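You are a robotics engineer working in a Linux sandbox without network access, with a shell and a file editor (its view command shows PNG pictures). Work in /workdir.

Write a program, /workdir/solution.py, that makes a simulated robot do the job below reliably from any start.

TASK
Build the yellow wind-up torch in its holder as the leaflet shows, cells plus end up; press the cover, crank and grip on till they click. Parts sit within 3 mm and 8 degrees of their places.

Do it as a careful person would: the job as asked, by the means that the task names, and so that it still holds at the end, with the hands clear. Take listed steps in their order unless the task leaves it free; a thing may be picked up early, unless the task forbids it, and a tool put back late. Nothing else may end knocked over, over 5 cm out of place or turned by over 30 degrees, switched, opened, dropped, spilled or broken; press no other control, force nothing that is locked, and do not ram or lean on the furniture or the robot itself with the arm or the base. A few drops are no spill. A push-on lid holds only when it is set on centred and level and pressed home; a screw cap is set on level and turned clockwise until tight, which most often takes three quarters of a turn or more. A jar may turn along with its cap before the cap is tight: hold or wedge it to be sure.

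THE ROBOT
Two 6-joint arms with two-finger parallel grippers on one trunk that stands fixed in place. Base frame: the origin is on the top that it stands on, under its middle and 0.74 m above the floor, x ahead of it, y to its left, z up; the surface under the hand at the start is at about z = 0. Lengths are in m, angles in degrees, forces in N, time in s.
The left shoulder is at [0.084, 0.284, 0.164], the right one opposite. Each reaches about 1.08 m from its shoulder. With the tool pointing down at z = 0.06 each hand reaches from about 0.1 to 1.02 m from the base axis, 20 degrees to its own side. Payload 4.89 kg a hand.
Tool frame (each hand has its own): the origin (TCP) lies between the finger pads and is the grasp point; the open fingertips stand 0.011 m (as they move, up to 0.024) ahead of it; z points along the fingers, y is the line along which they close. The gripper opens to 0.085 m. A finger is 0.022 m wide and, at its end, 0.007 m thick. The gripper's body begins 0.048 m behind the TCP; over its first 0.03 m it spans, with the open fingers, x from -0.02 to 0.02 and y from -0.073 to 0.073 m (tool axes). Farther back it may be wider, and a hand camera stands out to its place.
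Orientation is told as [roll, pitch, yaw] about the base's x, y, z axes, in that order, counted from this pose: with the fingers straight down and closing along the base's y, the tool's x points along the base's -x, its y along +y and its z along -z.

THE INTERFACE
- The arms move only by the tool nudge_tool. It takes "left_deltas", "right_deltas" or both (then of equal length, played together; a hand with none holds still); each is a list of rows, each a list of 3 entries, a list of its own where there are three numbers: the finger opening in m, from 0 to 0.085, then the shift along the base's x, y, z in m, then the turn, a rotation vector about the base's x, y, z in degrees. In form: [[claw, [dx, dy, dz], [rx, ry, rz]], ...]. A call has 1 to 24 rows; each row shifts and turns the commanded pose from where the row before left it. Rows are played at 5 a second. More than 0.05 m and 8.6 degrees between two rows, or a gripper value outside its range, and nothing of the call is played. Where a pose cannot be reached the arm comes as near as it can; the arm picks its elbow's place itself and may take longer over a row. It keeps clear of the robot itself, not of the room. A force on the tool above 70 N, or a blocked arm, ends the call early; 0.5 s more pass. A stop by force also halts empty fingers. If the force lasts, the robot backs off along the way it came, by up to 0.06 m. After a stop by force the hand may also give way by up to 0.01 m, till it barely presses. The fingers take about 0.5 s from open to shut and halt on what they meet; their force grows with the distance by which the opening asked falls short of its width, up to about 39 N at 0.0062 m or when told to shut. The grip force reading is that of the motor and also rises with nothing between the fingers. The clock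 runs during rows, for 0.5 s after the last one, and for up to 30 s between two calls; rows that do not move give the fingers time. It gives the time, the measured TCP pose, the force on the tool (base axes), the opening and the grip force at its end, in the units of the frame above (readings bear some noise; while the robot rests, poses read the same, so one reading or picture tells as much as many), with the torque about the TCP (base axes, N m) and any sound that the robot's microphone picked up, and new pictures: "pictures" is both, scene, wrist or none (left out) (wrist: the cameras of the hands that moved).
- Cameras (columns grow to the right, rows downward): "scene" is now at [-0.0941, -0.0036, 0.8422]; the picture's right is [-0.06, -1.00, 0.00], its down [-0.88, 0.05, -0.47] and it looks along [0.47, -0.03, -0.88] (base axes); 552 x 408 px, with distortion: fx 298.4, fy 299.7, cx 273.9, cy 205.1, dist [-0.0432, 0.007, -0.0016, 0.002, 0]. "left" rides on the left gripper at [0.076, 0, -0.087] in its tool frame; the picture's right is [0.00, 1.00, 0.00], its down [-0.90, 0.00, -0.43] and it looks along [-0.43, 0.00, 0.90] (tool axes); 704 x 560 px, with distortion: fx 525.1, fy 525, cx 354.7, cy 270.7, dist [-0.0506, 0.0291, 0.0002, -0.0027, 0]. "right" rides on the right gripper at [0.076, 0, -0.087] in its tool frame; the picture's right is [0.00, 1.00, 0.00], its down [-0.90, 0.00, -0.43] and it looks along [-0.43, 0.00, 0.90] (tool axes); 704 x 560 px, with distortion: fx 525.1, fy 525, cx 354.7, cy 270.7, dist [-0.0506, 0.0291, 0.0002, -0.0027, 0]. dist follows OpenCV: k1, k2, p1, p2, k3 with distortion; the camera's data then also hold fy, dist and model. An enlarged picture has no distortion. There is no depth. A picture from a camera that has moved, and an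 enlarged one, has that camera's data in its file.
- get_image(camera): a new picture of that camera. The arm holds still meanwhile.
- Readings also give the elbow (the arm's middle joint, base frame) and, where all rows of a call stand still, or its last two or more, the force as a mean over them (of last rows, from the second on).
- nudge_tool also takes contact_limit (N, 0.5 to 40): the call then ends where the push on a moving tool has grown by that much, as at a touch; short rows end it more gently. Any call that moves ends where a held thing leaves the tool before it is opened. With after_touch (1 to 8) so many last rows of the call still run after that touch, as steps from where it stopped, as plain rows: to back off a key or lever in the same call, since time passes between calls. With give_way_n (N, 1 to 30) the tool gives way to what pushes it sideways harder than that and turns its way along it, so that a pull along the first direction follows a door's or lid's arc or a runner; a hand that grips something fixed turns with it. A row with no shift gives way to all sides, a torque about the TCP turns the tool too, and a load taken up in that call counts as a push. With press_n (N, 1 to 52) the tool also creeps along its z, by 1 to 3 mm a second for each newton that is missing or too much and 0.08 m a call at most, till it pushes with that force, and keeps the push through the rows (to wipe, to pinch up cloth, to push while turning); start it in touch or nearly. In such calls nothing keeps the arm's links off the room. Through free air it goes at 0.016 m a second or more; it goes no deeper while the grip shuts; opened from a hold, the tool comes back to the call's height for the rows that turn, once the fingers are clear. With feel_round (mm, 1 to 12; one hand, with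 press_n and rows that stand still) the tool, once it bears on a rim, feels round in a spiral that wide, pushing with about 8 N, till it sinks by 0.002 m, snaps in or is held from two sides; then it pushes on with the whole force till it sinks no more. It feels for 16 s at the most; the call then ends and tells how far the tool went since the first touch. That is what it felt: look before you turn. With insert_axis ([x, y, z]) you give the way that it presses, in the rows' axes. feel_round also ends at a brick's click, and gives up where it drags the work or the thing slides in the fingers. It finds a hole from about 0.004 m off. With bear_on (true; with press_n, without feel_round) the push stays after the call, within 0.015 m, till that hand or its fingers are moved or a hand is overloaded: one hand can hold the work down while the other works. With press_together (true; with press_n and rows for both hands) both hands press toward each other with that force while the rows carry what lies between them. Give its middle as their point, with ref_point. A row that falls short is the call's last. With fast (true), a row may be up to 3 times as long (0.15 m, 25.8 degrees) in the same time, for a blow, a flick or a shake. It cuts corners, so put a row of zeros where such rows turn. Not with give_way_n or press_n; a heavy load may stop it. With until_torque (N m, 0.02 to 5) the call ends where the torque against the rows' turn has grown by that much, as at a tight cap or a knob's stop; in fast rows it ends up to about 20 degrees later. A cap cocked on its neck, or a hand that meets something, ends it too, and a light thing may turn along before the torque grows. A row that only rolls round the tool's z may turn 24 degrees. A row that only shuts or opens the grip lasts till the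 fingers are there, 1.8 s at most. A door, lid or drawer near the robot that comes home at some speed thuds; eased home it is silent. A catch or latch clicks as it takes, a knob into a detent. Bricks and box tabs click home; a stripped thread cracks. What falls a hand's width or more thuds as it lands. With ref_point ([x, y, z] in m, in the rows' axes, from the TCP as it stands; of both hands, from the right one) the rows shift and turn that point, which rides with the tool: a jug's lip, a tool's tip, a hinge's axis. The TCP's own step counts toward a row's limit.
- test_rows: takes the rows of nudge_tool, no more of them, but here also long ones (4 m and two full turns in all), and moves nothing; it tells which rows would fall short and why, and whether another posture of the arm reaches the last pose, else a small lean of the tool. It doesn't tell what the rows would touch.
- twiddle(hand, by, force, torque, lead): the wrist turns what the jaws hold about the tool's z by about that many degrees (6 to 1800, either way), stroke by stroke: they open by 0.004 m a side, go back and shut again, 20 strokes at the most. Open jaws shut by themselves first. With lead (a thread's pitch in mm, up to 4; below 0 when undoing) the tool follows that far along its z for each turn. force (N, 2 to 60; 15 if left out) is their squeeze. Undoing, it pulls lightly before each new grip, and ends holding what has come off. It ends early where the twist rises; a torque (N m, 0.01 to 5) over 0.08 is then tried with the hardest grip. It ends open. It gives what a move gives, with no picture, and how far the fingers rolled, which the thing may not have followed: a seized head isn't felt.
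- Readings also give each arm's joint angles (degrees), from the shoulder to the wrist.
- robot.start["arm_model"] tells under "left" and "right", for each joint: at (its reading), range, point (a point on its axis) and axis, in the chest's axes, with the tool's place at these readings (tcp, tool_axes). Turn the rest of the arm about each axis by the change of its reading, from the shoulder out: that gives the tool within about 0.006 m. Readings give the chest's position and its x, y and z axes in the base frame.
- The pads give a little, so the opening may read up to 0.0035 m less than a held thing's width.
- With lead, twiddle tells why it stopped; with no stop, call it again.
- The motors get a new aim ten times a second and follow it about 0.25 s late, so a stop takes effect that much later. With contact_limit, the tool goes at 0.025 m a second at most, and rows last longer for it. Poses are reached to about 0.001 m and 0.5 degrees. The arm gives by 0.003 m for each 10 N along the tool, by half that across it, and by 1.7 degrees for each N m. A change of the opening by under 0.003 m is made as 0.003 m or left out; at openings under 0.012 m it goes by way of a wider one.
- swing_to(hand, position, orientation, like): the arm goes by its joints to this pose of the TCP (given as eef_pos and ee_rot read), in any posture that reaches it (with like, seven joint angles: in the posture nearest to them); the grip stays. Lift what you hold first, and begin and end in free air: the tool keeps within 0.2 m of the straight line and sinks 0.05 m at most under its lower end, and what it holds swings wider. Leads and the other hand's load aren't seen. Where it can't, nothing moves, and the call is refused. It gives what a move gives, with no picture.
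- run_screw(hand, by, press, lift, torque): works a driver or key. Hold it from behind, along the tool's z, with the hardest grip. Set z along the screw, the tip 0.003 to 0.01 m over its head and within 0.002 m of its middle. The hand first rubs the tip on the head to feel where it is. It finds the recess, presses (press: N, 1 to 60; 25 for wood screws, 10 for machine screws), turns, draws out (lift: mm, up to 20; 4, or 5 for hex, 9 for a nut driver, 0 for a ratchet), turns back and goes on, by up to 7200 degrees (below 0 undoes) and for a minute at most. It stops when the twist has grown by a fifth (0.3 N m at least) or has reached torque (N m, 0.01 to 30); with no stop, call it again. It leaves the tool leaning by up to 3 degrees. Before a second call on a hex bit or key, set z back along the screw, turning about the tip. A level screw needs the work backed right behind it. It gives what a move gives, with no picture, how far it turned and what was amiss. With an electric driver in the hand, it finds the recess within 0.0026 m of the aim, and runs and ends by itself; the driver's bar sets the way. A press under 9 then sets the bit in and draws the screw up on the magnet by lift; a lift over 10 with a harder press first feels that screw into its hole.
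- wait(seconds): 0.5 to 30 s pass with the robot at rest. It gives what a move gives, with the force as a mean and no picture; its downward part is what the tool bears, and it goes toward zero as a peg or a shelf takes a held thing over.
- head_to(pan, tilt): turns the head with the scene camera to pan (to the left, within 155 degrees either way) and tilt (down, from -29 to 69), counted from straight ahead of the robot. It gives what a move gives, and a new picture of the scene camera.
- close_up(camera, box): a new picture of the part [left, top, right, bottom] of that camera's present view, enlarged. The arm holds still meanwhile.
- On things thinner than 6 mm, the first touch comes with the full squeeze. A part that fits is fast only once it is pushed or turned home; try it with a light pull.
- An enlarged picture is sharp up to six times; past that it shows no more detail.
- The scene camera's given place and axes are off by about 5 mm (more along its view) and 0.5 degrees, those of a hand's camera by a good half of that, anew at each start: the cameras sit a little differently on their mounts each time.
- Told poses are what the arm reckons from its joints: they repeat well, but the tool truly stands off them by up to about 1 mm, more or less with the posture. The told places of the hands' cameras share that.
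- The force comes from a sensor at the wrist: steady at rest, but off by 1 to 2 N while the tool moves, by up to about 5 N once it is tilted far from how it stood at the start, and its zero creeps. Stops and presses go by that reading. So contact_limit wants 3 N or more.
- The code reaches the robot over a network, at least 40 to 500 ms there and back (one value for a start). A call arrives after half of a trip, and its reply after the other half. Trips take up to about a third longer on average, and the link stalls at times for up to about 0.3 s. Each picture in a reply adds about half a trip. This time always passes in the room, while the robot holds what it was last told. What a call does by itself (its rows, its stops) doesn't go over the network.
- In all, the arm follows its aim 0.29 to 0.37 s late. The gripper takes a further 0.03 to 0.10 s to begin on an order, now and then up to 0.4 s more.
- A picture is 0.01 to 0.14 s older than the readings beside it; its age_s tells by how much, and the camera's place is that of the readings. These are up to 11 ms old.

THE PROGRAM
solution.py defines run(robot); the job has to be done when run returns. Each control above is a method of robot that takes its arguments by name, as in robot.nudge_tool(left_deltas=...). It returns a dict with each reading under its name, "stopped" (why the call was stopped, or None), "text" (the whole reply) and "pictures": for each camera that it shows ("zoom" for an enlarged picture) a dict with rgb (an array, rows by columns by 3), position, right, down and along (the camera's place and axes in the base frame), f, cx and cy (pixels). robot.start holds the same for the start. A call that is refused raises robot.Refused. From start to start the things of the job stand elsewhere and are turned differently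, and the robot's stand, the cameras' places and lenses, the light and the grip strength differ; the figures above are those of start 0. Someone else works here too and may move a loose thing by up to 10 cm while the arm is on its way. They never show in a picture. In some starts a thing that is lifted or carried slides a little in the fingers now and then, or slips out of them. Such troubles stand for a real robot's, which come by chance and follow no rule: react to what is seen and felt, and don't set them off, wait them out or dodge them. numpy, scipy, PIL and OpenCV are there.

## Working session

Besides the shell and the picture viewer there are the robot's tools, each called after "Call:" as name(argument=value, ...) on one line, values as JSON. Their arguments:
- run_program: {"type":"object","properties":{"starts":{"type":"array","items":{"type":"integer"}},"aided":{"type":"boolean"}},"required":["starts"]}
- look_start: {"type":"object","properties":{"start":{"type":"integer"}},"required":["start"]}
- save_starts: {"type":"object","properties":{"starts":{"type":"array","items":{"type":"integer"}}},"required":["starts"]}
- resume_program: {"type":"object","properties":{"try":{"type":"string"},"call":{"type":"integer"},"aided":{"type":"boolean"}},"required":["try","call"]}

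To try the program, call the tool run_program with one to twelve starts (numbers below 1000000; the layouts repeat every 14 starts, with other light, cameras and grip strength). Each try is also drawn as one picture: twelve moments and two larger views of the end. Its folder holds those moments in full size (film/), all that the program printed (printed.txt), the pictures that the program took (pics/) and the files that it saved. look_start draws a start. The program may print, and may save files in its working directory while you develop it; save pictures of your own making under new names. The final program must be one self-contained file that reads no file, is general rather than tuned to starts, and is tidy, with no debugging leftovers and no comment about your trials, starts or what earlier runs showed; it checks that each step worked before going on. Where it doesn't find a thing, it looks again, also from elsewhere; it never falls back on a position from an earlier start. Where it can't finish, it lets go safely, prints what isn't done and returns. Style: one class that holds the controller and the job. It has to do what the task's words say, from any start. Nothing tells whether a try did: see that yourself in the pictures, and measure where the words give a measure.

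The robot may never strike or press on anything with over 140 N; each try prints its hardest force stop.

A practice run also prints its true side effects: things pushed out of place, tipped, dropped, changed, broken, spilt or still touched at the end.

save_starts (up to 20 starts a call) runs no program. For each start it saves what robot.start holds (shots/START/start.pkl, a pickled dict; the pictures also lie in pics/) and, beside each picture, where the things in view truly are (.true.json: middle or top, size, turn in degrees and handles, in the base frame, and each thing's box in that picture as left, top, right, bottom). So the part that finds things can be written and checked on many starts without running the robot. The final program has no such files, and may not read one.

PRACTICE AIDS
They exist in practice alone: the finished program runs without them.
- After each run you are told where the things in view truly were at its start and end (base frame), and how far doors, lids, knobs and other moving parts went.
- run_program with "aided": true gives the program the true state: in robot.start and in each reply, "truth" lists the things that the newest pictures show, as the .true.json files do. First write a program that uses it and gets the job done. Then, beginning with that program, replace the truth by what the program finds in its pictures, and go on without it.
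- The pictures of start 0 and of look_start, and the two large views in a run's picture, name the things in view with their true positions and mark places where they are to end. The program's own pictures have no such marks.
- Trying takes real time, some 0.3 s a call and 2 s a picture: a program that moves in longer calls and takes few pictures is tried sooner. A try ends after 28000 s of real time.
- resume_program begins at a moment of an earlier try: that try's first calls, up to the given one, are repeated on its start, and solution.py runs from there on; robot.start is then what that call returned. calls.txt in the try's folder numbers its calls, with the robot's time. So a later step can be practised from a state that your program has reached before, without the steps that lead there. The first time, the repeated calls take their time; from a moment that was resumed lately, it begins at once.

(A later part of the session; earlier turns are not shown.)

```bash
cd /workdir && cat src/70_seeing.py
```

```text
    # Seeing with the scene camera

    def scene_views(self):
        """The whole scene, and a sharp view straight down on the table, with the arms out of the way."""
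        self.park()
        self.reading = self.robot.head_to(pan=0, tilt=69)
        lens = self.reading["pictures"]["scene"]
        camera = camera_of(lens)
        xs, ys = np.linspace(*TABLE_AREA, 4).T
        tiles = [list(itertools.product(xs[i:i + 2], ys[j:j + 2], [0])) for i in range(3) for j in range(3)]
        wide = enlarge(self.robot, "scene", lens, camera, [(-0.1, -2, 0), (1, 2, 0)])
        return wide, overhead([enlarge(self.robot, "scene", lens, camera, tile) for tile in tiles], *TABLE_AREA)

    def get_bearings(self):
        """Finds the holder and the leaflet, lines the cameras up on the holder, and finds the parts."""
        for _ in range(3):
            wide, view = self.scene_views()
            seen = find_holder(view)
            if seen is not None:
                wide.camera = moved(wide.camera, -seen[2, 3] * UP)
                self.poses["holder"] = moved(seen, -seen[2, 3] * UP)
                self.leaflet = find_leaflet(wide, self.poses["holder"])
            if self.leaflet is not None:
                break
        else:
            raise RuntimeError("the holder or the leaflet is not in sight")
        self.say("holder", seen, "leaflet", self.leaflet)
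        self.leaflet = inverse(self.poses["holder"]) @ self.leaflet
        self.use_arm("right", False)
        self.calibrate()
        self.scene_error = self.poses["holder"] @ inverse(seen)
        self.first_edges = ndimage.maximum_filter(edge_maps(view) > 0.3, (1, 3, 3))
        self.take_stock(view)

    def surroundings(self):
        """The triangles of the robot and the leaflet, and of what lies beyond the table's edge."""
        holder = self.poses["holder"]
        return np.concatenate([ROBOT_SHAPE.triangles, apply(holder @ self.leaflet, LEAFLET.triangles),
                               apply(holder, OFF_THE_TABLE.triangles)])

    def loose(self):
        return [name for name in self.poses if name not in ["holder", *self.built]]

    def take_stock(self, view):
        """Finds the things that stand loose in an overhead view, first where they were seen before."""
        view.camera = self.scene_error @ view.camera
        hide(view, self.surroundings(), 5 * MM)
        for name in ["holder", *self.built]:
            hide(view, apply(self.poses[name], KINDS[name].rough.triangles), 2 * MM)
        names = [name for name in LOOKING_ORDER if name not in self.built]
        self.poses.update(find_loose(view, names, {name: self.poses[name] for name in self.loose()}))
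        self.stock(view, names)

    # Seeing with the hands' cameras

    def look(self, points, ignore=()):
        """A close-up of some points by the working hand's camera; other known things may hide parts of it."""
        camera = self.pose() @ self.mounts[self.hand]
        view = enlarge(self.robot, self.hand, self.lenses[self.hand], camera, points)
        view.hidden = [apply(self.pose(), finger_triangles(self.width()))]
        for name in self.poses:
            pose = self.pose_of(name)
            if name not in ignore and np.linalg.norm(pose[:2, 3] - np.mean(points, axis=0)[:2]) < 0.16:
                view.hidden.append(apply(pose, KINDS[name].rough.triangles))
        return view

    def look_at(self, name, margin):
        return self.look(apply(self.pose_of(name), corners_of(KINDS[name], margin + 2 * MM)), [name])

    def pose_of(self, name):
        return self.pose() @ self.in_hand if name == self.held else self.poses[name]

    def calibrate(self):
        """Finds how the working hand's camera sits on its mount, from views of its fingers and of the holder."""
        hand, entry = self.hand, KINDS["holder"]
        self.opening[hand] = VIEWING_OPENING
        views = []
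        for yaw, height in ((0, 0.12), (120, 0.07), (180, 0.13), (-120, 0.08), (-60, 0.13), (60, 0.1), (150, 0.1), (-150, 0.1)):
            above = frame(self.poses["holder"][:3, 3] + (0, 0, height + 0.02 * bool(self.built)), yaw)
            if len(views) < 5 and self.travel(above @ frame((-0.025, 0, 0))):
                self.rest()
                views.append((self.pose(), self.look_at("holder", 0.02)))
        tool, pads = self.pose(), pads_shape(self.width())
        view = self.look(apply(tool, pads.triangles.reshape(-1, 3)))
        view.hidden = []
        found = search(coarsened(view, tool, 0.2), pads, [tool @ frame((0, 0, z * MM)) for z in range(-7, 8)], 7 * MM)[0]
        found = refine([view], pads, found, (2, 2, 2, 0.5, 0.5, 0.5), (6, 4, 3, 2))
        self.say("pads", support([view], pads, found), inverse(tool) @ found)
        found = inverse(view.camera) @ found
        mount, holder = moved(self.mounts[hand], -(self.mounts[hand] @ found)[:3, 3]), self.poses["holder"]
        for reach, turn in ((0.025, 2), (2 * MM, 0)):
            sightings = []
            for tool, view in views:
                view.camera = tool @ mount
                pose, score = match(view, entry, holder, reach, turn, (3, 3, 2, 0.7, 0.7, 2))
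                self.note(view, "holder", pose, score) if not turn else 0
                if score > 0.35:
                    sightings.append((tool, inverse(view.camera) @ pose))
            if len(sightings) < 3:
                raise RuntimeError(f"the {hand} hand's camera does not see the holder")
            mount, holder = fit_mount(self.mounts[hand], found, sightings)
        self.say("mount", inverse(self.mounts[hand]) @ mount, "holder", holder)
        self.mounts[hand] = mount
        self.calibrated.add(hand)
        self.shift_assembly(holder @ inverse(self.poses["holder"]))

    def shift_assembly(self, change):
        for member in ["holder", *self.built]:
            self.poses[member] = change @ self.poses[member]

    def sight_host(self, name):
        """Measures the place of what a part goes onto, by way of all that bears it."""
        host = KINDS[name].host
        shell = "cover" if "cover" in self.built else "case"
        members = list(dict.fromkeys(member for member in ("holder", shell, host) if member in ["holder", *self.built]))
        before, ring = self.poses[host], circle(max(0.05, KINDS[name].high[0] + 0.03), 8)
        view = self.look(apply(before @ KINDS[name].seat, np.column_stack([ring, np.zeros(8)])), members)
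        whole = joined(*(placed(KINDS[member].rough, inverse(before) @ self.poses[member]) for member in members))
        medium = coarsened(view, before, 0.22)
        pose = search(coarsened(view, before, 0.3), whole, turned(before, (0, -0.7, 0.7)), 4 * MM)[0]
        pose = refine([medium], whole, pose, LEVEL, (4, 3, 2))
        self.note(view, host, pose, support([medium], whole, pose), whole)
        if support([medium], whole, pose) < 0.35:
            return
        self.shift_assembly(pose @ inverse(before))
        view.hidden += [apply(self.poses[member], KINDS[member].rough.triangles) for member in members if member != host]
        medium.hidden, entry = view.hidden, KINDS[host]
        if host not in ("holder", "case"):
            pose = search(medium, entry.rough, turned(pose, turns_of(entry, 3, MM)), 2.5 * MM)[0]
        pose = refine([view], entry.rough, pose, (1, 1, 0.05, 0.02, 0.02, bool(entry.period)), (4, 3, 2))
        self.say("  host alone", inverse(self.poses[host]) @ pose, support([medium], entry.rough, pose))
        self.note(view, host, pose, support([medium], entry.rough, pose), entry.rough) if host not in ("holder", "case") else 0
        if support([medium], entry.rough, pose) > 0.4:
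            self.poses[host] = pose

    def views_of(self, points, name):
        """Views of some points, where a part may lie, by a hand's camera from three places well apart."""
        leans = np.array([(-12, 0), (0, 0), (25, 0), (45, 0), (0, 20), (0, -20)])
        poses = [frame(np.mean(points, axis=0), yaw) @ frame((0, 0, 0), 0, *lean) @ frame((0.03, 0, 0.11))
                 for yaw in range(0, 360, 20) for lean in leans]
        costs = {arm: self.arm_costs(name, *arm, [[pose] for pose in poses], 0.05) + np.tile((0, 0, 2, 3, 2, 2), 18) for arm in ARMS}
        arm = min(ARMS, key=lambda arm: np.sort(costs[arm].clip(0, 20))[:24].mean() + 2 * self.change_cost(*arm))
        costs, views = costs[arm] + self.random.random(len(poses)), []
        if np.isinf(costs.min()):
            return views
        self.take_up(*arm)
        self.opening[self.hand] = VIEWING_OPENING
        eyes = np.array([(pose @ self.mounts[self.hand])[:3, 3] for pose in poses])
        for _ in range(8):
            apart = np.min([np.linalg.norm(eyes - view.camera[:3, 3], axis=1) for view in views] + [np.full(len(eyes), 0.16)], axis=0)
            turns = np.abs([self.state_at(pose)[5] - self.state()[5] for pose in poses])
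            choice = np.argmin(costs - 60 * apart + turns / 150)
            if len(views) == 3 or np.isinf(costs[choice]):
                break
            costs[choice] = np.inf
            if self.travel(poses[choice]):
                self.rest()
                views.append(self.look(points, [name]))
                views[-1].hidden[0] = np.concatenate([apply(self.pose(), GRIPPER_SHAPE.triangles), self.surroundings()])
        return views

    def places_near(self, name, spot, reach):
        """Views round a spot by a hand's camera, and the places within reach (m) at which they may show a part."""
        views = self.views_of(spot + reach * np.vstack([np.eye(3), -np.eye(3)]) * (1, 1, 0.5), name)
        self.keep_views("wide" if reach > 0.12 else "close", name, views, spot)
        if len(views) < 2:
            return views, []
        return views, likely_places(views, KINDS[name], spot - reach, spot + reach, self.poses, self.loose())

    def fits_near(self, name, spot):
        """Poses that a part may have near a spot, each with how well it fits."""
        size = size_of(KINDS[name])
        views, places = self.places_near(name, spot, 0.035 + size / 2)
        self.say("  places", *[place * 1000 for place in places])
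        aside = [place + (*shift, 0) for place in places[:1] for shift in circle(size / 4, 4)]
        for place in places[:3] + aside:
            pose, score = make_out(views, KINDS[name], place, self.poses)
            self.note(views[0], name, pose, score)
            yield pose, score

    def spots_for(self, name):
        """Where a missing part may be: where it was last seen, where the scene camera sees it or anything new,
        and wherever a hand's camera sees something strange on its way over the table."""
        entry = KINDS[name]
        last = apply(self.last_seen.get(name, self.poses["holder"]), middle_of(entry))
        under = self.clouds_beside(name)
        last[2] = min(last[2], under[np.linalg.norm(under[:, :2] - last[:2], axis=1) < 0.02, 2].max(initial=0) + 0.008)
        if name in self.last_seen:
            yield last
        view = self.scene_views()[1]
        self.take_stock(view)
        if name in self.poses:
            yield apply(self.poses.pop(name), middle_of(entry))
        changes = likely_places([view], entry, *TABLE_AREA, self.poses, self.loose(), self.first_edges)
        self.say("  changes", *[place * 1000 for place in changes])
        yield from changes
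        if name not in self.last_seen:
            yield from (apply(pose, middle_of(entry)) for pose in guesses(view, entry, 2))
        stops = lattice((0.02, 0.17, 0.32), np.linspace(-0.36, 0.36, 6), [0.01]).reshape(-1, 3)
        for stop in [last, *sorted(stops, key=lambda stop: np.linalg.norm(stop - last))]:
            yield from self.places_near(name, stop, 0.14)[1][:2]

    def find(self, name):
        """Looks for a missing part; the longer that takes, the less clear a fit will do."""
        best, count = (None, 0.0), 0
        for spot in self.spots_for(name):
            for fit in self.fits_near(name, spot):
                best, count = max(best, fit, key=lambda fit: fit[1]), count + 1
                if best[1] > max(0.38, 0.54 - 0.012 * count):
                    self.poses[name] = tidied(KINDS[name], best[0])
                    return
        raise RuntimeError(f"the {name} is nowhere to be seen")

    def sight_hold(self, name):
        """Measures how a part that has not yet been lifted lies in the shut fingers."""
        view = self.look_at(name, 7 * MM)
        pose, score = match(view, KINDS[name], self.poses[name], 5 * MM, 4)
        self.note(view, name, pose, score)
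        if score > 0.35:
            self.sight_bias = inverse(pose) @ settle(view, KINDS[name], pose, FREE)[0]
        else:
            pose, self.sight_bias = self.poses[name], np.eye(4)
        self.held, self.held_width, self.in_hand = name, self.width(), inverse(self.pose()) @ pose
        self.say("  in hand", self.in_hand, "bias", self.sight_bias)

    def check_hold(self):
        """Looks at the part in the hand and follows it if it has slid; tells whether it was made out."""
        entry, expected = KINDS[self.held], self.pose_of(self.held) @ self.sight_bias
        view = self.look_at(self.held, 6 * MM)
        pose, score = settle(view, entry, expected, FREE)
        points = corners_of(entry) * (1 if entry.period else UP)
        slide = np.abs(project(view, apply(pose, points)) - project(view, apply(expected, points))).mean(axis=0).max()
        slide *= pixel_size(view, pose[:3, 3])
        self.note(view, self.held, pose, score)
        self.say("  slide", float(slide * 1000), difference(expected, pose)[0] * 1000, difference(expected, pose)[1])
        if slide > 0.3 * MM and score > 0.35:
            self.in_hand = inverse(self.pose()) @ pose @ inverse(self.sight_bias)
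        return score > 0.35

    def inspect(self, name):
        """Looks whether a part lies where it was put."""
        self.rest()
        view = self.look_at(name, 6 * MM)
        pose, score = match(view, KINDS[name], self.poses[name], 3 * MM, 3)
        offset = inverse(self.poses[name]) @ pose
        self.note(view, name, pose, score)
        self.say("  inspect", offset)
        return score > 0.38 and np.linalg.norm(offset[:2, 3]) < 2.2 * MM and (not KINDS[name].period or abs(yaw_of(offset)) < 4)
```

```bash
cd /workdir && cat src/80_job.py
```

```text
    # Choosing how to hold a part

    def boxes_beside(self, name):
        return [slab(pose @ frame((KINDS[other].low + KINDS[other].high) / 2), KINDS[other].high - KINDS[other].low, 0, 4 * MM)
                for other, pose in self.poses.items() if other != name]

    def low_obstacles(self):
        """The boxes round the things on the table, and a layer over it that holds those not yet seen."""
        return [slab(frame((0.15, 0, -0.017)), (2, 2, 0.1)), *self.boxes_beside(self.held)]

    def load_spheres(self):
        if not self.held:
            return np.zeros((0, 5))
        low, high = KINDS[self.held].low, KINDS[self.held].high
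        axes = [np.linspace(a + 0.003, b - 0.003, int((b - a) / 0.025) + 2) for a, b in zip(low, high)]
        points = apply(self.in_hand, list(itertools.product(*axes)))
        return np.hstack([points, np.tile((0.004, 0.05), (len(points), 1))])

    def clouds_beside(self, name):
        return np.vstack([apply(pose, KINDS[other].cloud) for other, pose in self.poses.items() if other != name])

    def finger_gaps(self, name, hands, narrowest, widest):
        """For poses of the hand, the least gap of the fingers from the table and the things beside the named one."""
        tips, points = np.array([apply(hand, fingertips(narrowest, widest)) for hand in hands]), self.clouds_beside(name)
        low, high = tips.min(axis=(0, 1)) - (0.06, 0.06, 0.01), tips.max(axis=(0, 1)) + 0.07
        points = points[((points > low) & (points < high)).all(axis=1)]
        return np.array([finger_distances(apply(inverse(hand), points[points[:, 2] > floor - 0.01]), narrowest, widest)
                         .min(initial=floor + MM) for hand, floor in zip(hands, tips[..., 2].min(axis=1))])

    def arm_gaps(self, name, hand, states, opening):
        return self.clearance(hand, states, self.obstacles(hand), [TABLE, *self.boxes_beside(name)],
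                              hand_spheres(opening), reaching=True)

    def arm_costs(self, name, hand, flipped, ways, opening):
        """For some ways of the hand to a part, how awkward they are for an arm in a posture."""
        states = np.array([[state_from_pose(hand, pose, flipped) for pose in way] for way in ways])
        gaps = self.arm_gaps(name, hand, states.reshape(-1, 6), opening).reshape(len(ways), -1).min(axis=1)
        sight = np.linspace(0, self.mounts[hand][:3, 3], 12)
        blind = slab_distances(MAST, np.array([[apply(pose, sight) for pose in way] for way in ways])).min(axis=(1, 2, 3)) < 0
        costs = 4 * np.exp(-np.abs(gaps) / 0.008) + (states[:, 0, 5] / 150) ** 4 + 6 * blind
        for state in (state for other, state in self.shunned if other == hand):
            costs += 8 * np.exp(-np.linalg.norm((states[:, 0] - state) * STATE_WEIGHTS, axis=1) / 0.04)
        return np.where(gaps > 0, costs, np.inf)

    def shun(self, pose):
        """Makes plans avoid a pose of the working hand that did not work out."""
        self.shunned.append((self.hand, self.state_at(pose)))

    def costs(self, name, ways, narrowest, widest):
        """The same for each arm and posture, with the risk of touching other things added."""
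        gaps = np.min([self.finger_gaps(name, [way[k] for way in ways], narrowest, widest) for k in (0, 2)], axis=0)
        risks = touch_risks(gaps)
        return {arm: risks + self.arm_costs(name, *arm, ways, widest) if gaps.max() > 0 else risks for arm in ARMS}

    def change_cost(self, hand, flipped):
        return 1.5 * flipped + 2 * (hand != self.hand or flipped != self.flipped())

    def headroom(self, name, goal):
        """How far above a pose a part is carried, so as to clear all that is built."""
        top = max(extent(KINDS[other], self.poses[other])[1][2] for other in ["holder", *self.built])
        return max(top + 0.012, 0.042) - extent(KINDS[name], goal)[0][2]

    def way_down(self, name, goal, grasps):
        """For some grasps, the poses of the hand from a part's goal up to the height at which it is carried."""
        rises = np.linspace(0, self.headroom(name, goal), 3)
        return [[moved(goal @ grasp, rise * UP) for rise in rises] for grasp in grasps]

    @staticmethod
    def grasp_pose(hold, yaw, tilt):
        """The hand's pose in a part's frame; a leaning hand holds it near the pads' lower corner."""
        corner = 0.007 * np.clip(tilt / 20, -1, 1)
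        rise = (0.011 - abs(corner)) * abs(np.sin(np.radians(tilt)))
        return frame((hold.x, 0, hold.height + rise), yaw, tilt) @ frame((-corner, 0, tip_depth(hold.width)))

    def plans(self, name, start, goals, tilts, seating=True):
        """Ways to take a part at a pose and to set it at one of some goals, the best first."""
        entry, result = KINDS[name], []
        for hold, tilt in itertools.product(entry.holds, tilts):
            yaws = range(0, 360, 10) if hold.yaw is None else (hold.yaw, hold.yaw + 180)
            grasps = [self.grasp_pose(hold, yaw, tilt) for yaw in yaws]
            taking = self.costs(name, [way_up(start @ grasp) for grasp in grasps], hold.width, hold.width + TAKING_PLAY)
            if all(np.isinf(costs).all() for costs in taking.values()):
                continue
            for number, goal in enumerate(goals):
                leaving = self.costs(name, self.way_down(name, goal, grasps), hold.width, hold.width + LEAVING_PLAY)
                for arm, i in itertools.product(taking, range(len(grasps))):
                    j = i if entry.period else leaving[arm].argmin()
                    cost = taking[arm][i] + leaving[arm][j] + self.change_cost(*arm) + abs(tilt) / 10 + hold.cost
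                    if np.isfinite(cost):
                        result.append(SimpleNamespace(
                            cost=cost, arm=arm, width=hold.width, start=start, grasp=grasps[i], flat=False, play=TAKING_PLAY,
                            goal=goal, release=goal @ grasps[j], number=number, seating=seating))
        return sorted(result, key=lambda plan: plan.cost)

    def seats(self, name):
        entry = KINDS[name]
        return turned(self.poses[entry.host] @ entry.seat, (0, 180) if entry.period == 180 else (0,))

    def free_spots(self, name, attitude, step):
        """Poses on the table, turned in steps from an attitude, at which a part would have room; the best first."""
        entry, others, spots = KINDS[name], cKDTree(self.clouds_beside(name)[:, :2]), []
        fixed = [*MAST, *FEET, self.leaflet_slab(), slab(self.poses["holder"] @ frame((0, -0.42, 0)), (2, 0.4, 1)),
                 *bay_round(self.poses["holder"])]
        places = np.array(list(itertools.product(np.arange(0.13, 0.33, 0.02), np.arange(-0.28, 0.281, 0.02), [0])))
        for yaw in range(0, 360, step):
            pose = grounded(entry, frame(yaw=yaw) @ attitude)
            points = apply(pose, entry.cloud[::len(entry.cloud) // 150 + 1]) + places[:, None]
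            rooms = np.minimum(others.query(points[..., :2], distance_upper_bound=0.05)[0],
                               slab_distances(fixed, points).min(axis=2)).min(axis=1)
            spots += [(np.hypot(place[0] - 0.26, place[1]) / 8 - min(room, 0.04), moved(pose, place))
                      for place, room in zip(places, rooms) if room > 0.014]
        return [spot for _, spot in sorted(spots, key=lambda pair: pair[0])]

    def scattered_spots(self, name, step, count):
        """The best few spots, well apart, at which a part could stand."""
        spots = {}
        for spot in self.free_spots(name, np.eye(4), step):
            spots.setdefault((round(spot[0, 3] / 0.1), round(spot[1, 3] / 0.12), round(yaw_of(spot))), spot)
        return list(spots.values())[:count]

    def upright_plans(self, name):
        """Ways to take a standing part straight to its seat or, where that is awkward, first to a handier spot."""
        start, seats = self.poses[name], self.seats(name)
        options = self.plans(name, start, seats, (0,))
        if options and options[0].cost < 13:
            return options
        spots, onward = self.scattered_spots(name, *((90, 20) if KINDS[name].period else (360, 8))), []
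        for tilts in ((0,), *TILTS):
            options += self.plans(name, start, seats, [tilt for tilt in tilts if tilt])
            if any(plan.cost < 11 for plan in options):
                break
            if not any(cost < 11 for cost, _ in onward):
                onward += [(plan.cost, spot) for spot in spots for plan in self.plans(name, spot, seats, tilts[-2:])[:1]]
                onward = sorted(onward, key=lambda pair: pair[0])[:8]
            for plan in self.plans(name, start, [spot for _, spot in onward], tilts, seating=False):
                plan.cost += onward[plan.number][0] + 1
                options.append(plan)
            if any(plan.cost < 13 for plan in options):
                break
        return options

    def release_costs(self, name, arms):
        """For some arms and each pitch of the hand, how awkward it is to let go of a part somewhere in the open."""
        places = [apply(spot, middle_of(KINDS[name])) * (1, 1, 0) for spot in self.scattered_spots(name, 90, 24)]
        places = np.unique(np.round([*places, (0.28, 0, 0)], 2), axis=0)
        ways = [[frame(place + height * UP, yaw, pitch) for height in np.array([0, 0.05]) + max(depth + 0.004, 0.025)]
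                for pitch, depth in zip(PITCHES[::3], BODY_DEPTHS[::3]) for place in places for yaw in range(0, 360, 45)]
        costs = {arm: self.arm_costs(name, *arm, ways, 0.04).reshape(len(PITCHES[::3]), -1).min(axis=1) for arm in arms}
        return {arm: np.interp(PITCHES, PITCHES[::3], costs[arm].clip(0, 60)) for arm in arms}

    def rescue_plans(self, name, count):
        """Ways to pinch a part however it lies, so as to put it down in the open and nearer to upright."""
        entry, start, options, result = KINDS[name], self.poses[name], {}, []
        points, others, leaving = apply(start, entry.cloud), self.clouds_beside(name), self.release_costs(name, ARMS)
        crowded = cKDTree(others).query(points)[0].min() < 0.012
        for hand, width, depth, gap in pinches(entry, start, others, self.random, count):
            tilts, risks, _ = settings(entry, inverse(hand) @ start, width)
            lever = abs(apply(inverse(hand), points.mean(axis=0))[0])
            costs = 16 + tilts / (9 if crowded else 3) + risks + lever / 0.01 + 10 * MM / depth + tilt_of(hand) / 20
            costs = {arm: (costs + leaving[arm]).min() + self.change_cost(*arm) for arm in ARMS}
            option = min(costs.values()) + touch_risks(gap), costs, hand, width
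            heading = tuple(np.rint(6 * hand[:3, 1:3]).ravel())
            options[heading] = min(options.get(heading, option), option, key=lambda option: option[0])
        for least, costs, hand, width in sorted(options.values(), key=lambda option: option[0]):
            if any(plan.cost < least for plan in result):
                break
            for flat, play in itertools.product((False, True)[:1 + (tilt_of(hand) > 35)], (TAKING_PLAY, TIGHT_PLAY)):
                way, opening = way_up(hand, flat), width + play
                if min(finger_distances(apply(inverse(pose), points), opening, opening).min() for pose in way) > play / 5:
                    result += [SimpleNamespace(cost=costs[arm] + extra + flat + 3 * (play == TIGHT_PLAY), arm=arm, width=width,
                                               play=play, flat=flat, start=start, grasp=inverse(start) @ hand, goal=None, seating=False)
                               for arm, (extra,) in self.costs(name, [way], width, opening).items() if np.isfinite(extra)]
        return result

    def choose(self, name):
        options = self.upright_plans(name) if tilt_of(self.poses[name]) < UPRIGHT else []
        for count, good in ((3000, 28), (12000, 45)):
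            if not any(plan.cost < good for plan in options):
                options += self.rescue_plans(name, count)
        return min(options, key=lambda plan: plan.cost, default=None)

    # Handling a part

    def prepare(self, name, plan):
        """Makes sure that the hand can get to where it is to let go, and measures the seat while nothing hides it."""
        if plan.goal is None:
            return True
        above = moved(plan.release, self.headroom(name, plan.goal) * UP)
        self.opening[self.hand] = plan.width + LEAVING_PLAY
        if not self.travel(above, [plan.release]):
            self.shun(plan.release)
            return False
        if plan.seating:
            self.rest()
            self.sight_host(name)
        return True

    def take(self, name, plan):
        """Grasps a part and lifts it; tells whether it is in the hand. A part that is gone is forgotten."""
        entry, opening = KINDS[name], plan.width + plan.play
        self.opening[self.hand] = opening
        grasp, low, out, high = way_up(plan.start @ plan.grasp, plan.flat)
        if not self.travel(high, [out, low, grasp]):
            self.shun(grasp)
            return False
        self.rest()
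        view = self.look_at(name, 0.012)
        pose, score = match_either_way(view, entry, plan.start, 0.01, 6)
        self.note(view, name, pose, score)
        if score < 0.42:
            self.shun(grasp)
            self.forget(name)
            return False
        self.poses[name] = pose if entry.period else pose @ frame(yaw=-yaw_of(inverse(plan.start) @ pose))
        grasp, low, out, high = way_up(self.poses[name] @ plan.grasp, plan.flat)
        if np.linalg.norm(difference(self.pose(), high)[1]) > 20:
            return False
        if not self.travel(high, [out, low, grasp]):
            self.shun(grasp)
            return False
        if self.glide(low, 0.005, [out], contact_limit=6):
            self.glide(grasp, 0.004, contact_limit=6)
        if np.linalg.norm(difference(self.pose(), grasp)[0]) < 2.5 * MM:
            self.set_fingers(0)
            self.say("width", self.width() * 1000, self.force())
            if abs(self.width() - plan.width + MM) < 3 * MM:
                self.sight_hold(name)
                self.nudge(self.rows_along([self.pose(), low], 0.004) + self.rows_along([low, out, high], 0.012))
                if self.holding():
                    return True
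            self.set_fingers(opening)
        self.say("take failed", inverse(grasp) @ self.pose(), self.force())
        back = [pose for pose in (low, out, high) if difference(self.pose(), pose)[0] @ (high - grasp)[:3, 3] > 0]
        self.nudge(self.rows_along([self.pose(), *back], 0.01))
        self.shun(grasp)
        self.forget(name)
        return False

    def forget(self, name):
        if name in self.poses:
            self.last_seen[name] = self.pose_of(name)
            del self.poses[name]

    def holding(self):
        """Tells whether a part is still between the fingers; one that has slipped out is forgotten."""
        if self.held and self.width() < self.held_width - 2.5 * MM:
            self.say("LOST", self.held, self.width() * 1000, self.pose_of(self.held))
            self.forget(self.held)
            self.held = None
        return bool(self.held)

    def place(self, name, plan):
        """Sets the held part at the plan's goal and lets go, but only once it is in its guides; gives how far
        above the goal it then was, or None if it did not get there."""
        entry, height = KINDS[name], self.headroom(name, plan.goal)
        guide = entry.entry * plan.seating
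        if not self.travel(moved(plan.release, height * UP), [plan.release]):
            return None
        for offset in (0, 0, MM, -MM) if plan.seating else (0,):
            self.rest()
            if not (self.holding() and self.check_hold()):
                return None
            goal = self.seats(name)[plan.number] if plan.seating else plan.goal
            aimed = moved(goal, offset * unit(self.pose()[:3, 0] * (1, 1, 0)))
            if not entry.period:
                aimed = aimed @ frame(yaw=yaw_of(inverse(goal) @ self.pose_of(name)))
            hand = aimed @ inverse(self.in_hand)
            above, near = moved(hand, height * UP), moved(hand, (guide + 3 * MM) * UP)
            if not self.has_room(name, hand, above):
                return None
            if self.glide(above) and self.glide(near, 0.005, contact_limit=6):
                if not entry.large:
                    self.aim(near, self.in_hand[:3, 3])
                self.say("  near", (inverse(goal) @ self.pose_of(name)))
                self.lower(guide + (3 if name == "button" else 5) * MM, 5)
                self.say("  low", (inverse(goal) @ self.pose_of(name)), self.force())
                self.ease()
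                if self.holding() and self.check_hold():
                    x, y, gap = self.pose_of(name)[:3, 3] - aimed[:3, 3]
                    self.say("  offset", inverse(goal) @ self.pose_of(name), self.force())
                    if gap < max(2 * MM, guide - 3 * MM) and np.hypot(x, y) < 2 * MM or gap < 6 * MM and not plan.seating:
                        self.let_go(plan, goal)
                        return gap
            self.rise(above[2, 3] - self.pose()[2, 3], 0.01)
        return None

    def has_room(self, name, hand, above):
        """Tells whether the hand, with the part as it now lies in it, fits at a pose and above it."""
        opening = self.held_width + LEAVING_PLAY
        gaps = self.arm_gaps(name, self.hand, [self.state_at(hand), self.state_at(above)], opening)
        self.say("  room", gaps * 1000, self.finger_gaps(name, [hand], self.held_width, opening) * 1000)
        return gaps.min() > -0.006 and self.finger_gaps(name, [hand], self.held_width, opening)[0] > -MM

    def ease(self):
        """Takes back a push on what is under the hand, so that it does not sink when it lets go."""
        if self.force()[2] > 3:
            self.nudge([(round(self.force()[2] / STIFFNESS / MM - 0.3) * MM * UP, np.zeros(3)), STILL])

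    def let_go(self, plan, goal):
        name, self.held = self.held, None
        self.poses[name] = goal
        self.set_fingers(plan.width + LEAVING_PLAY)
        low, high = extent(KINDS[name], goal)
        self.rise(max(self.headroom(name, goal), high[2] - low[2] + 0.012), 0.01)

    def put_down(self):
        """Sets the held part on the table as near to upright as may be, where there is room for it and the hand."""
        name, width, grasp = self.held, self.held_width + MM, inverse(self.in_hand)
        arm = self.hand, self.flipped()
        tilts, risks, falls = settings(KINDS[name], self.in_hand, width)
        order = np.argsort(tilts / 3 + risks + self.release_costs(name, [arm])[arm])
        goals, costs = [], []
        for k in {(round(tilts[k] / 30), PITCHES[k] // 12): k for k in order[20::-1]}.values():
            attitude = frame(pitch=PITCHES[k]) @ self.in_hand
            spots = self.free_spots(name, attitude if tilt_of(attitude) > 3 else frame(yaw=yaw_of(attitude)), 30)[:900:3]
            goals += [moved(spot, falls[k] * UP) for spot in spots]
            costs += [tilts[k] / 3 + risks[k] + rank / 100 for rank in range(len(spots))]
        ways = [self.way_down(name, goal, [grasp])[0] for goal in goals]
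        for _ in range(5 * bool(goals)):
            totals = costs + self.arm_costs(name, *arm, ways, width + LEAVING_PLAY)
            plan = SimpleNamespace(width=width, goal=goals[totals.argmin()], release=ways[totals.argmin()][0], seating=False)
            self.say("put down", name, plan.goal, plan.release, totals.min())
            if self.place(name, plan) is not None or not self.holding():
                break
            self.shun(plan.release)
        if self.held:
            self.lower(extent(KINDS[name], self.pose_of(name))[0][2] + 0.01, 5, 0.003)
            self.ease()
            self.let_go(SimpleNamespace(width=width), self.pose_of(name))
        if name in self.poses and tilt_of(self.poses[name]) > 0.01:
            self.forget(name)

    def press(self, name):
        """Pushes a part home with the shut fingertips; tells whether it clicked or came down to its seat."""
        entry, snaps = KINDS[name], self.snaps
        spot = apply(self.poses[name], entry.press) + tip_depth(0) * UP
        ways = [[frame(spot + rise * UP, yaw) for rise in (0, 0.012, 0.03)] for yaw in range(0, 360, 15)]
        for _ in range(5):
            cost, arm, number = min((cost + 3 * self.change_cost(*arm), arm, number)
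                                    for arm, costs in self.costs(name, ways, 0, 0).items()
                                    for number, cost in enumerate(costs))
            if np.isinf(cost):
                return False
            self.take_up(*arm)
            home, near, high = ways[number]
            self.opening[self.hand] = 0
            if self.travel(high, [home]) and self.glide(near, 0.005, contact_limit=6):
                break
            self.shun(home)
        else:
            return False
        self.lower(0.014, 6)
        for _ in range(16):
            gap, force = self.pose()[2, 3] - home[2, 3], self.force()[2]
            self.say("  press", gap * 1000, self.force(), self.snaps)
            done = self.snaps > snaps if entry.clicks else gap < 0.7 * MM
            if done or force > 56 or gap < -2.5 * MM - force * 0.05 * MM:
                break
            self.nudge([(on_grid(self.force() * (1, 1, 0) / STIFFNESS / 2, SHIFT_GRID) - 2 * MM * UP, np.zeros(3))])
        self.rise(0.03 + force / STIFFNESS, 0.01)
        self.set_fingers(0.04)
        return done or (force > 56 and gap < 0.7 * MM)

    def take_up(self, hand, flipped):
        self.use_arm(hand, flipped)
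        if hand not in self.calibrated:
            self.calibrate()

    # The job

    def guided(self, name):
        """The seat in whose guides a part stands, if any, and how far above that seat it is."""
        entry = KINDS[name]
        for seat in self.seats(name):
            offset = inverse(seat) @ self.poses[name]
            if (np.linalg.norm(offset[:2, 3]) < 2 * MM and tilt_of(offset) < 6 and offset[2, 3] < entry.entry + 2 * MM
                    and (abs(yaw_of(offset)) < 5 or not entry.period)):
                return seat, offset[2, 3]
        return None, None

    def secure(self, name, gap, snaps):
        """Presses a part that is in its guides if it is not yet home; tells whether it then sits right."""
        entry = KINDS[name]
        self.built.append(name)
        home = self.snaps > snaps if entry.clicks else gap < MM
        home = home or entry.press is None or self.press(name)
        self.say("home", home)
        if home and (entry.clicks and self.snaps > snaps or self.inspect(name)):
            return True
        self.say("NOT SECURE", name)
        self.built.remove(name)
        self.forget(name)
        return False

    def fit(self, name):
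        """Carries out one step of the leaflet."""
        self.shunned, snaps, pressed = [], self.snaps, False
        for _ in range(16):
            if name not in self.poses:
                self.find(name)
                seat, gap = self.guided(name)
                self.say("found", name, self.poses[name], "guided", gap)
                if seat is not None and gap < MM and (self.snaps > snaps or not KINDS[name].clicks):
                    self.built.append(name)
                    return
                if seat is not None and not pressed:
                    self.poses[name], pressed = seat, True
                    if self.secure(name, gap, snaps):
                        return
                    continue
            plan = self.choose(name)
            if plan is None:
                raise RuntimeError(f"no arm can get at the {name}")
            self.say("==", name, plan.arm, "cost", float(plan.cost), "seating", plan.seating, plan.grasp, plan.goal)
            self.take_up(*plan.arm)
            if not (self.prepare(name, plan) and self.take(name, plan)):
                continue
            gap, pressed = None if plan.goal is None else self.place(name, plan), False
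            if gap is None and self.holding():
                if plan.goal is not None:
                    self.shun(plan.release)
                self.put_down()
            elif gap is not None and plan.seating and self.secure(name, gap, snaps):
                return
        raise RuntimeError(f"the {name} could not be fitted")

    def build(self):
        self.park_both()
        self.get_bearings()
        for name in STEPS:
            self.keep(name)
            self.fit(name)

    def withdraw(self):
        """Sets down what is still held and takes the hands away."""
        if self.hand and self.holding():
            self.put_down()
        self.park()

    def run(self):
        for stage in (self.build, self.withdraw):
            try:
                stage()
            except (RuntimeError, self.robot.Refused) as trouble:
                self.keep("fail")
                print(f"Stopped: {trouble}.")
        missing = [name for name in STEPS if name not in self.built]
        print(f"Not fitted: {', '.join(missing)}." if missing else "The torch is built.")


def run(robot):
    TorchBuilder(robot).run()
```

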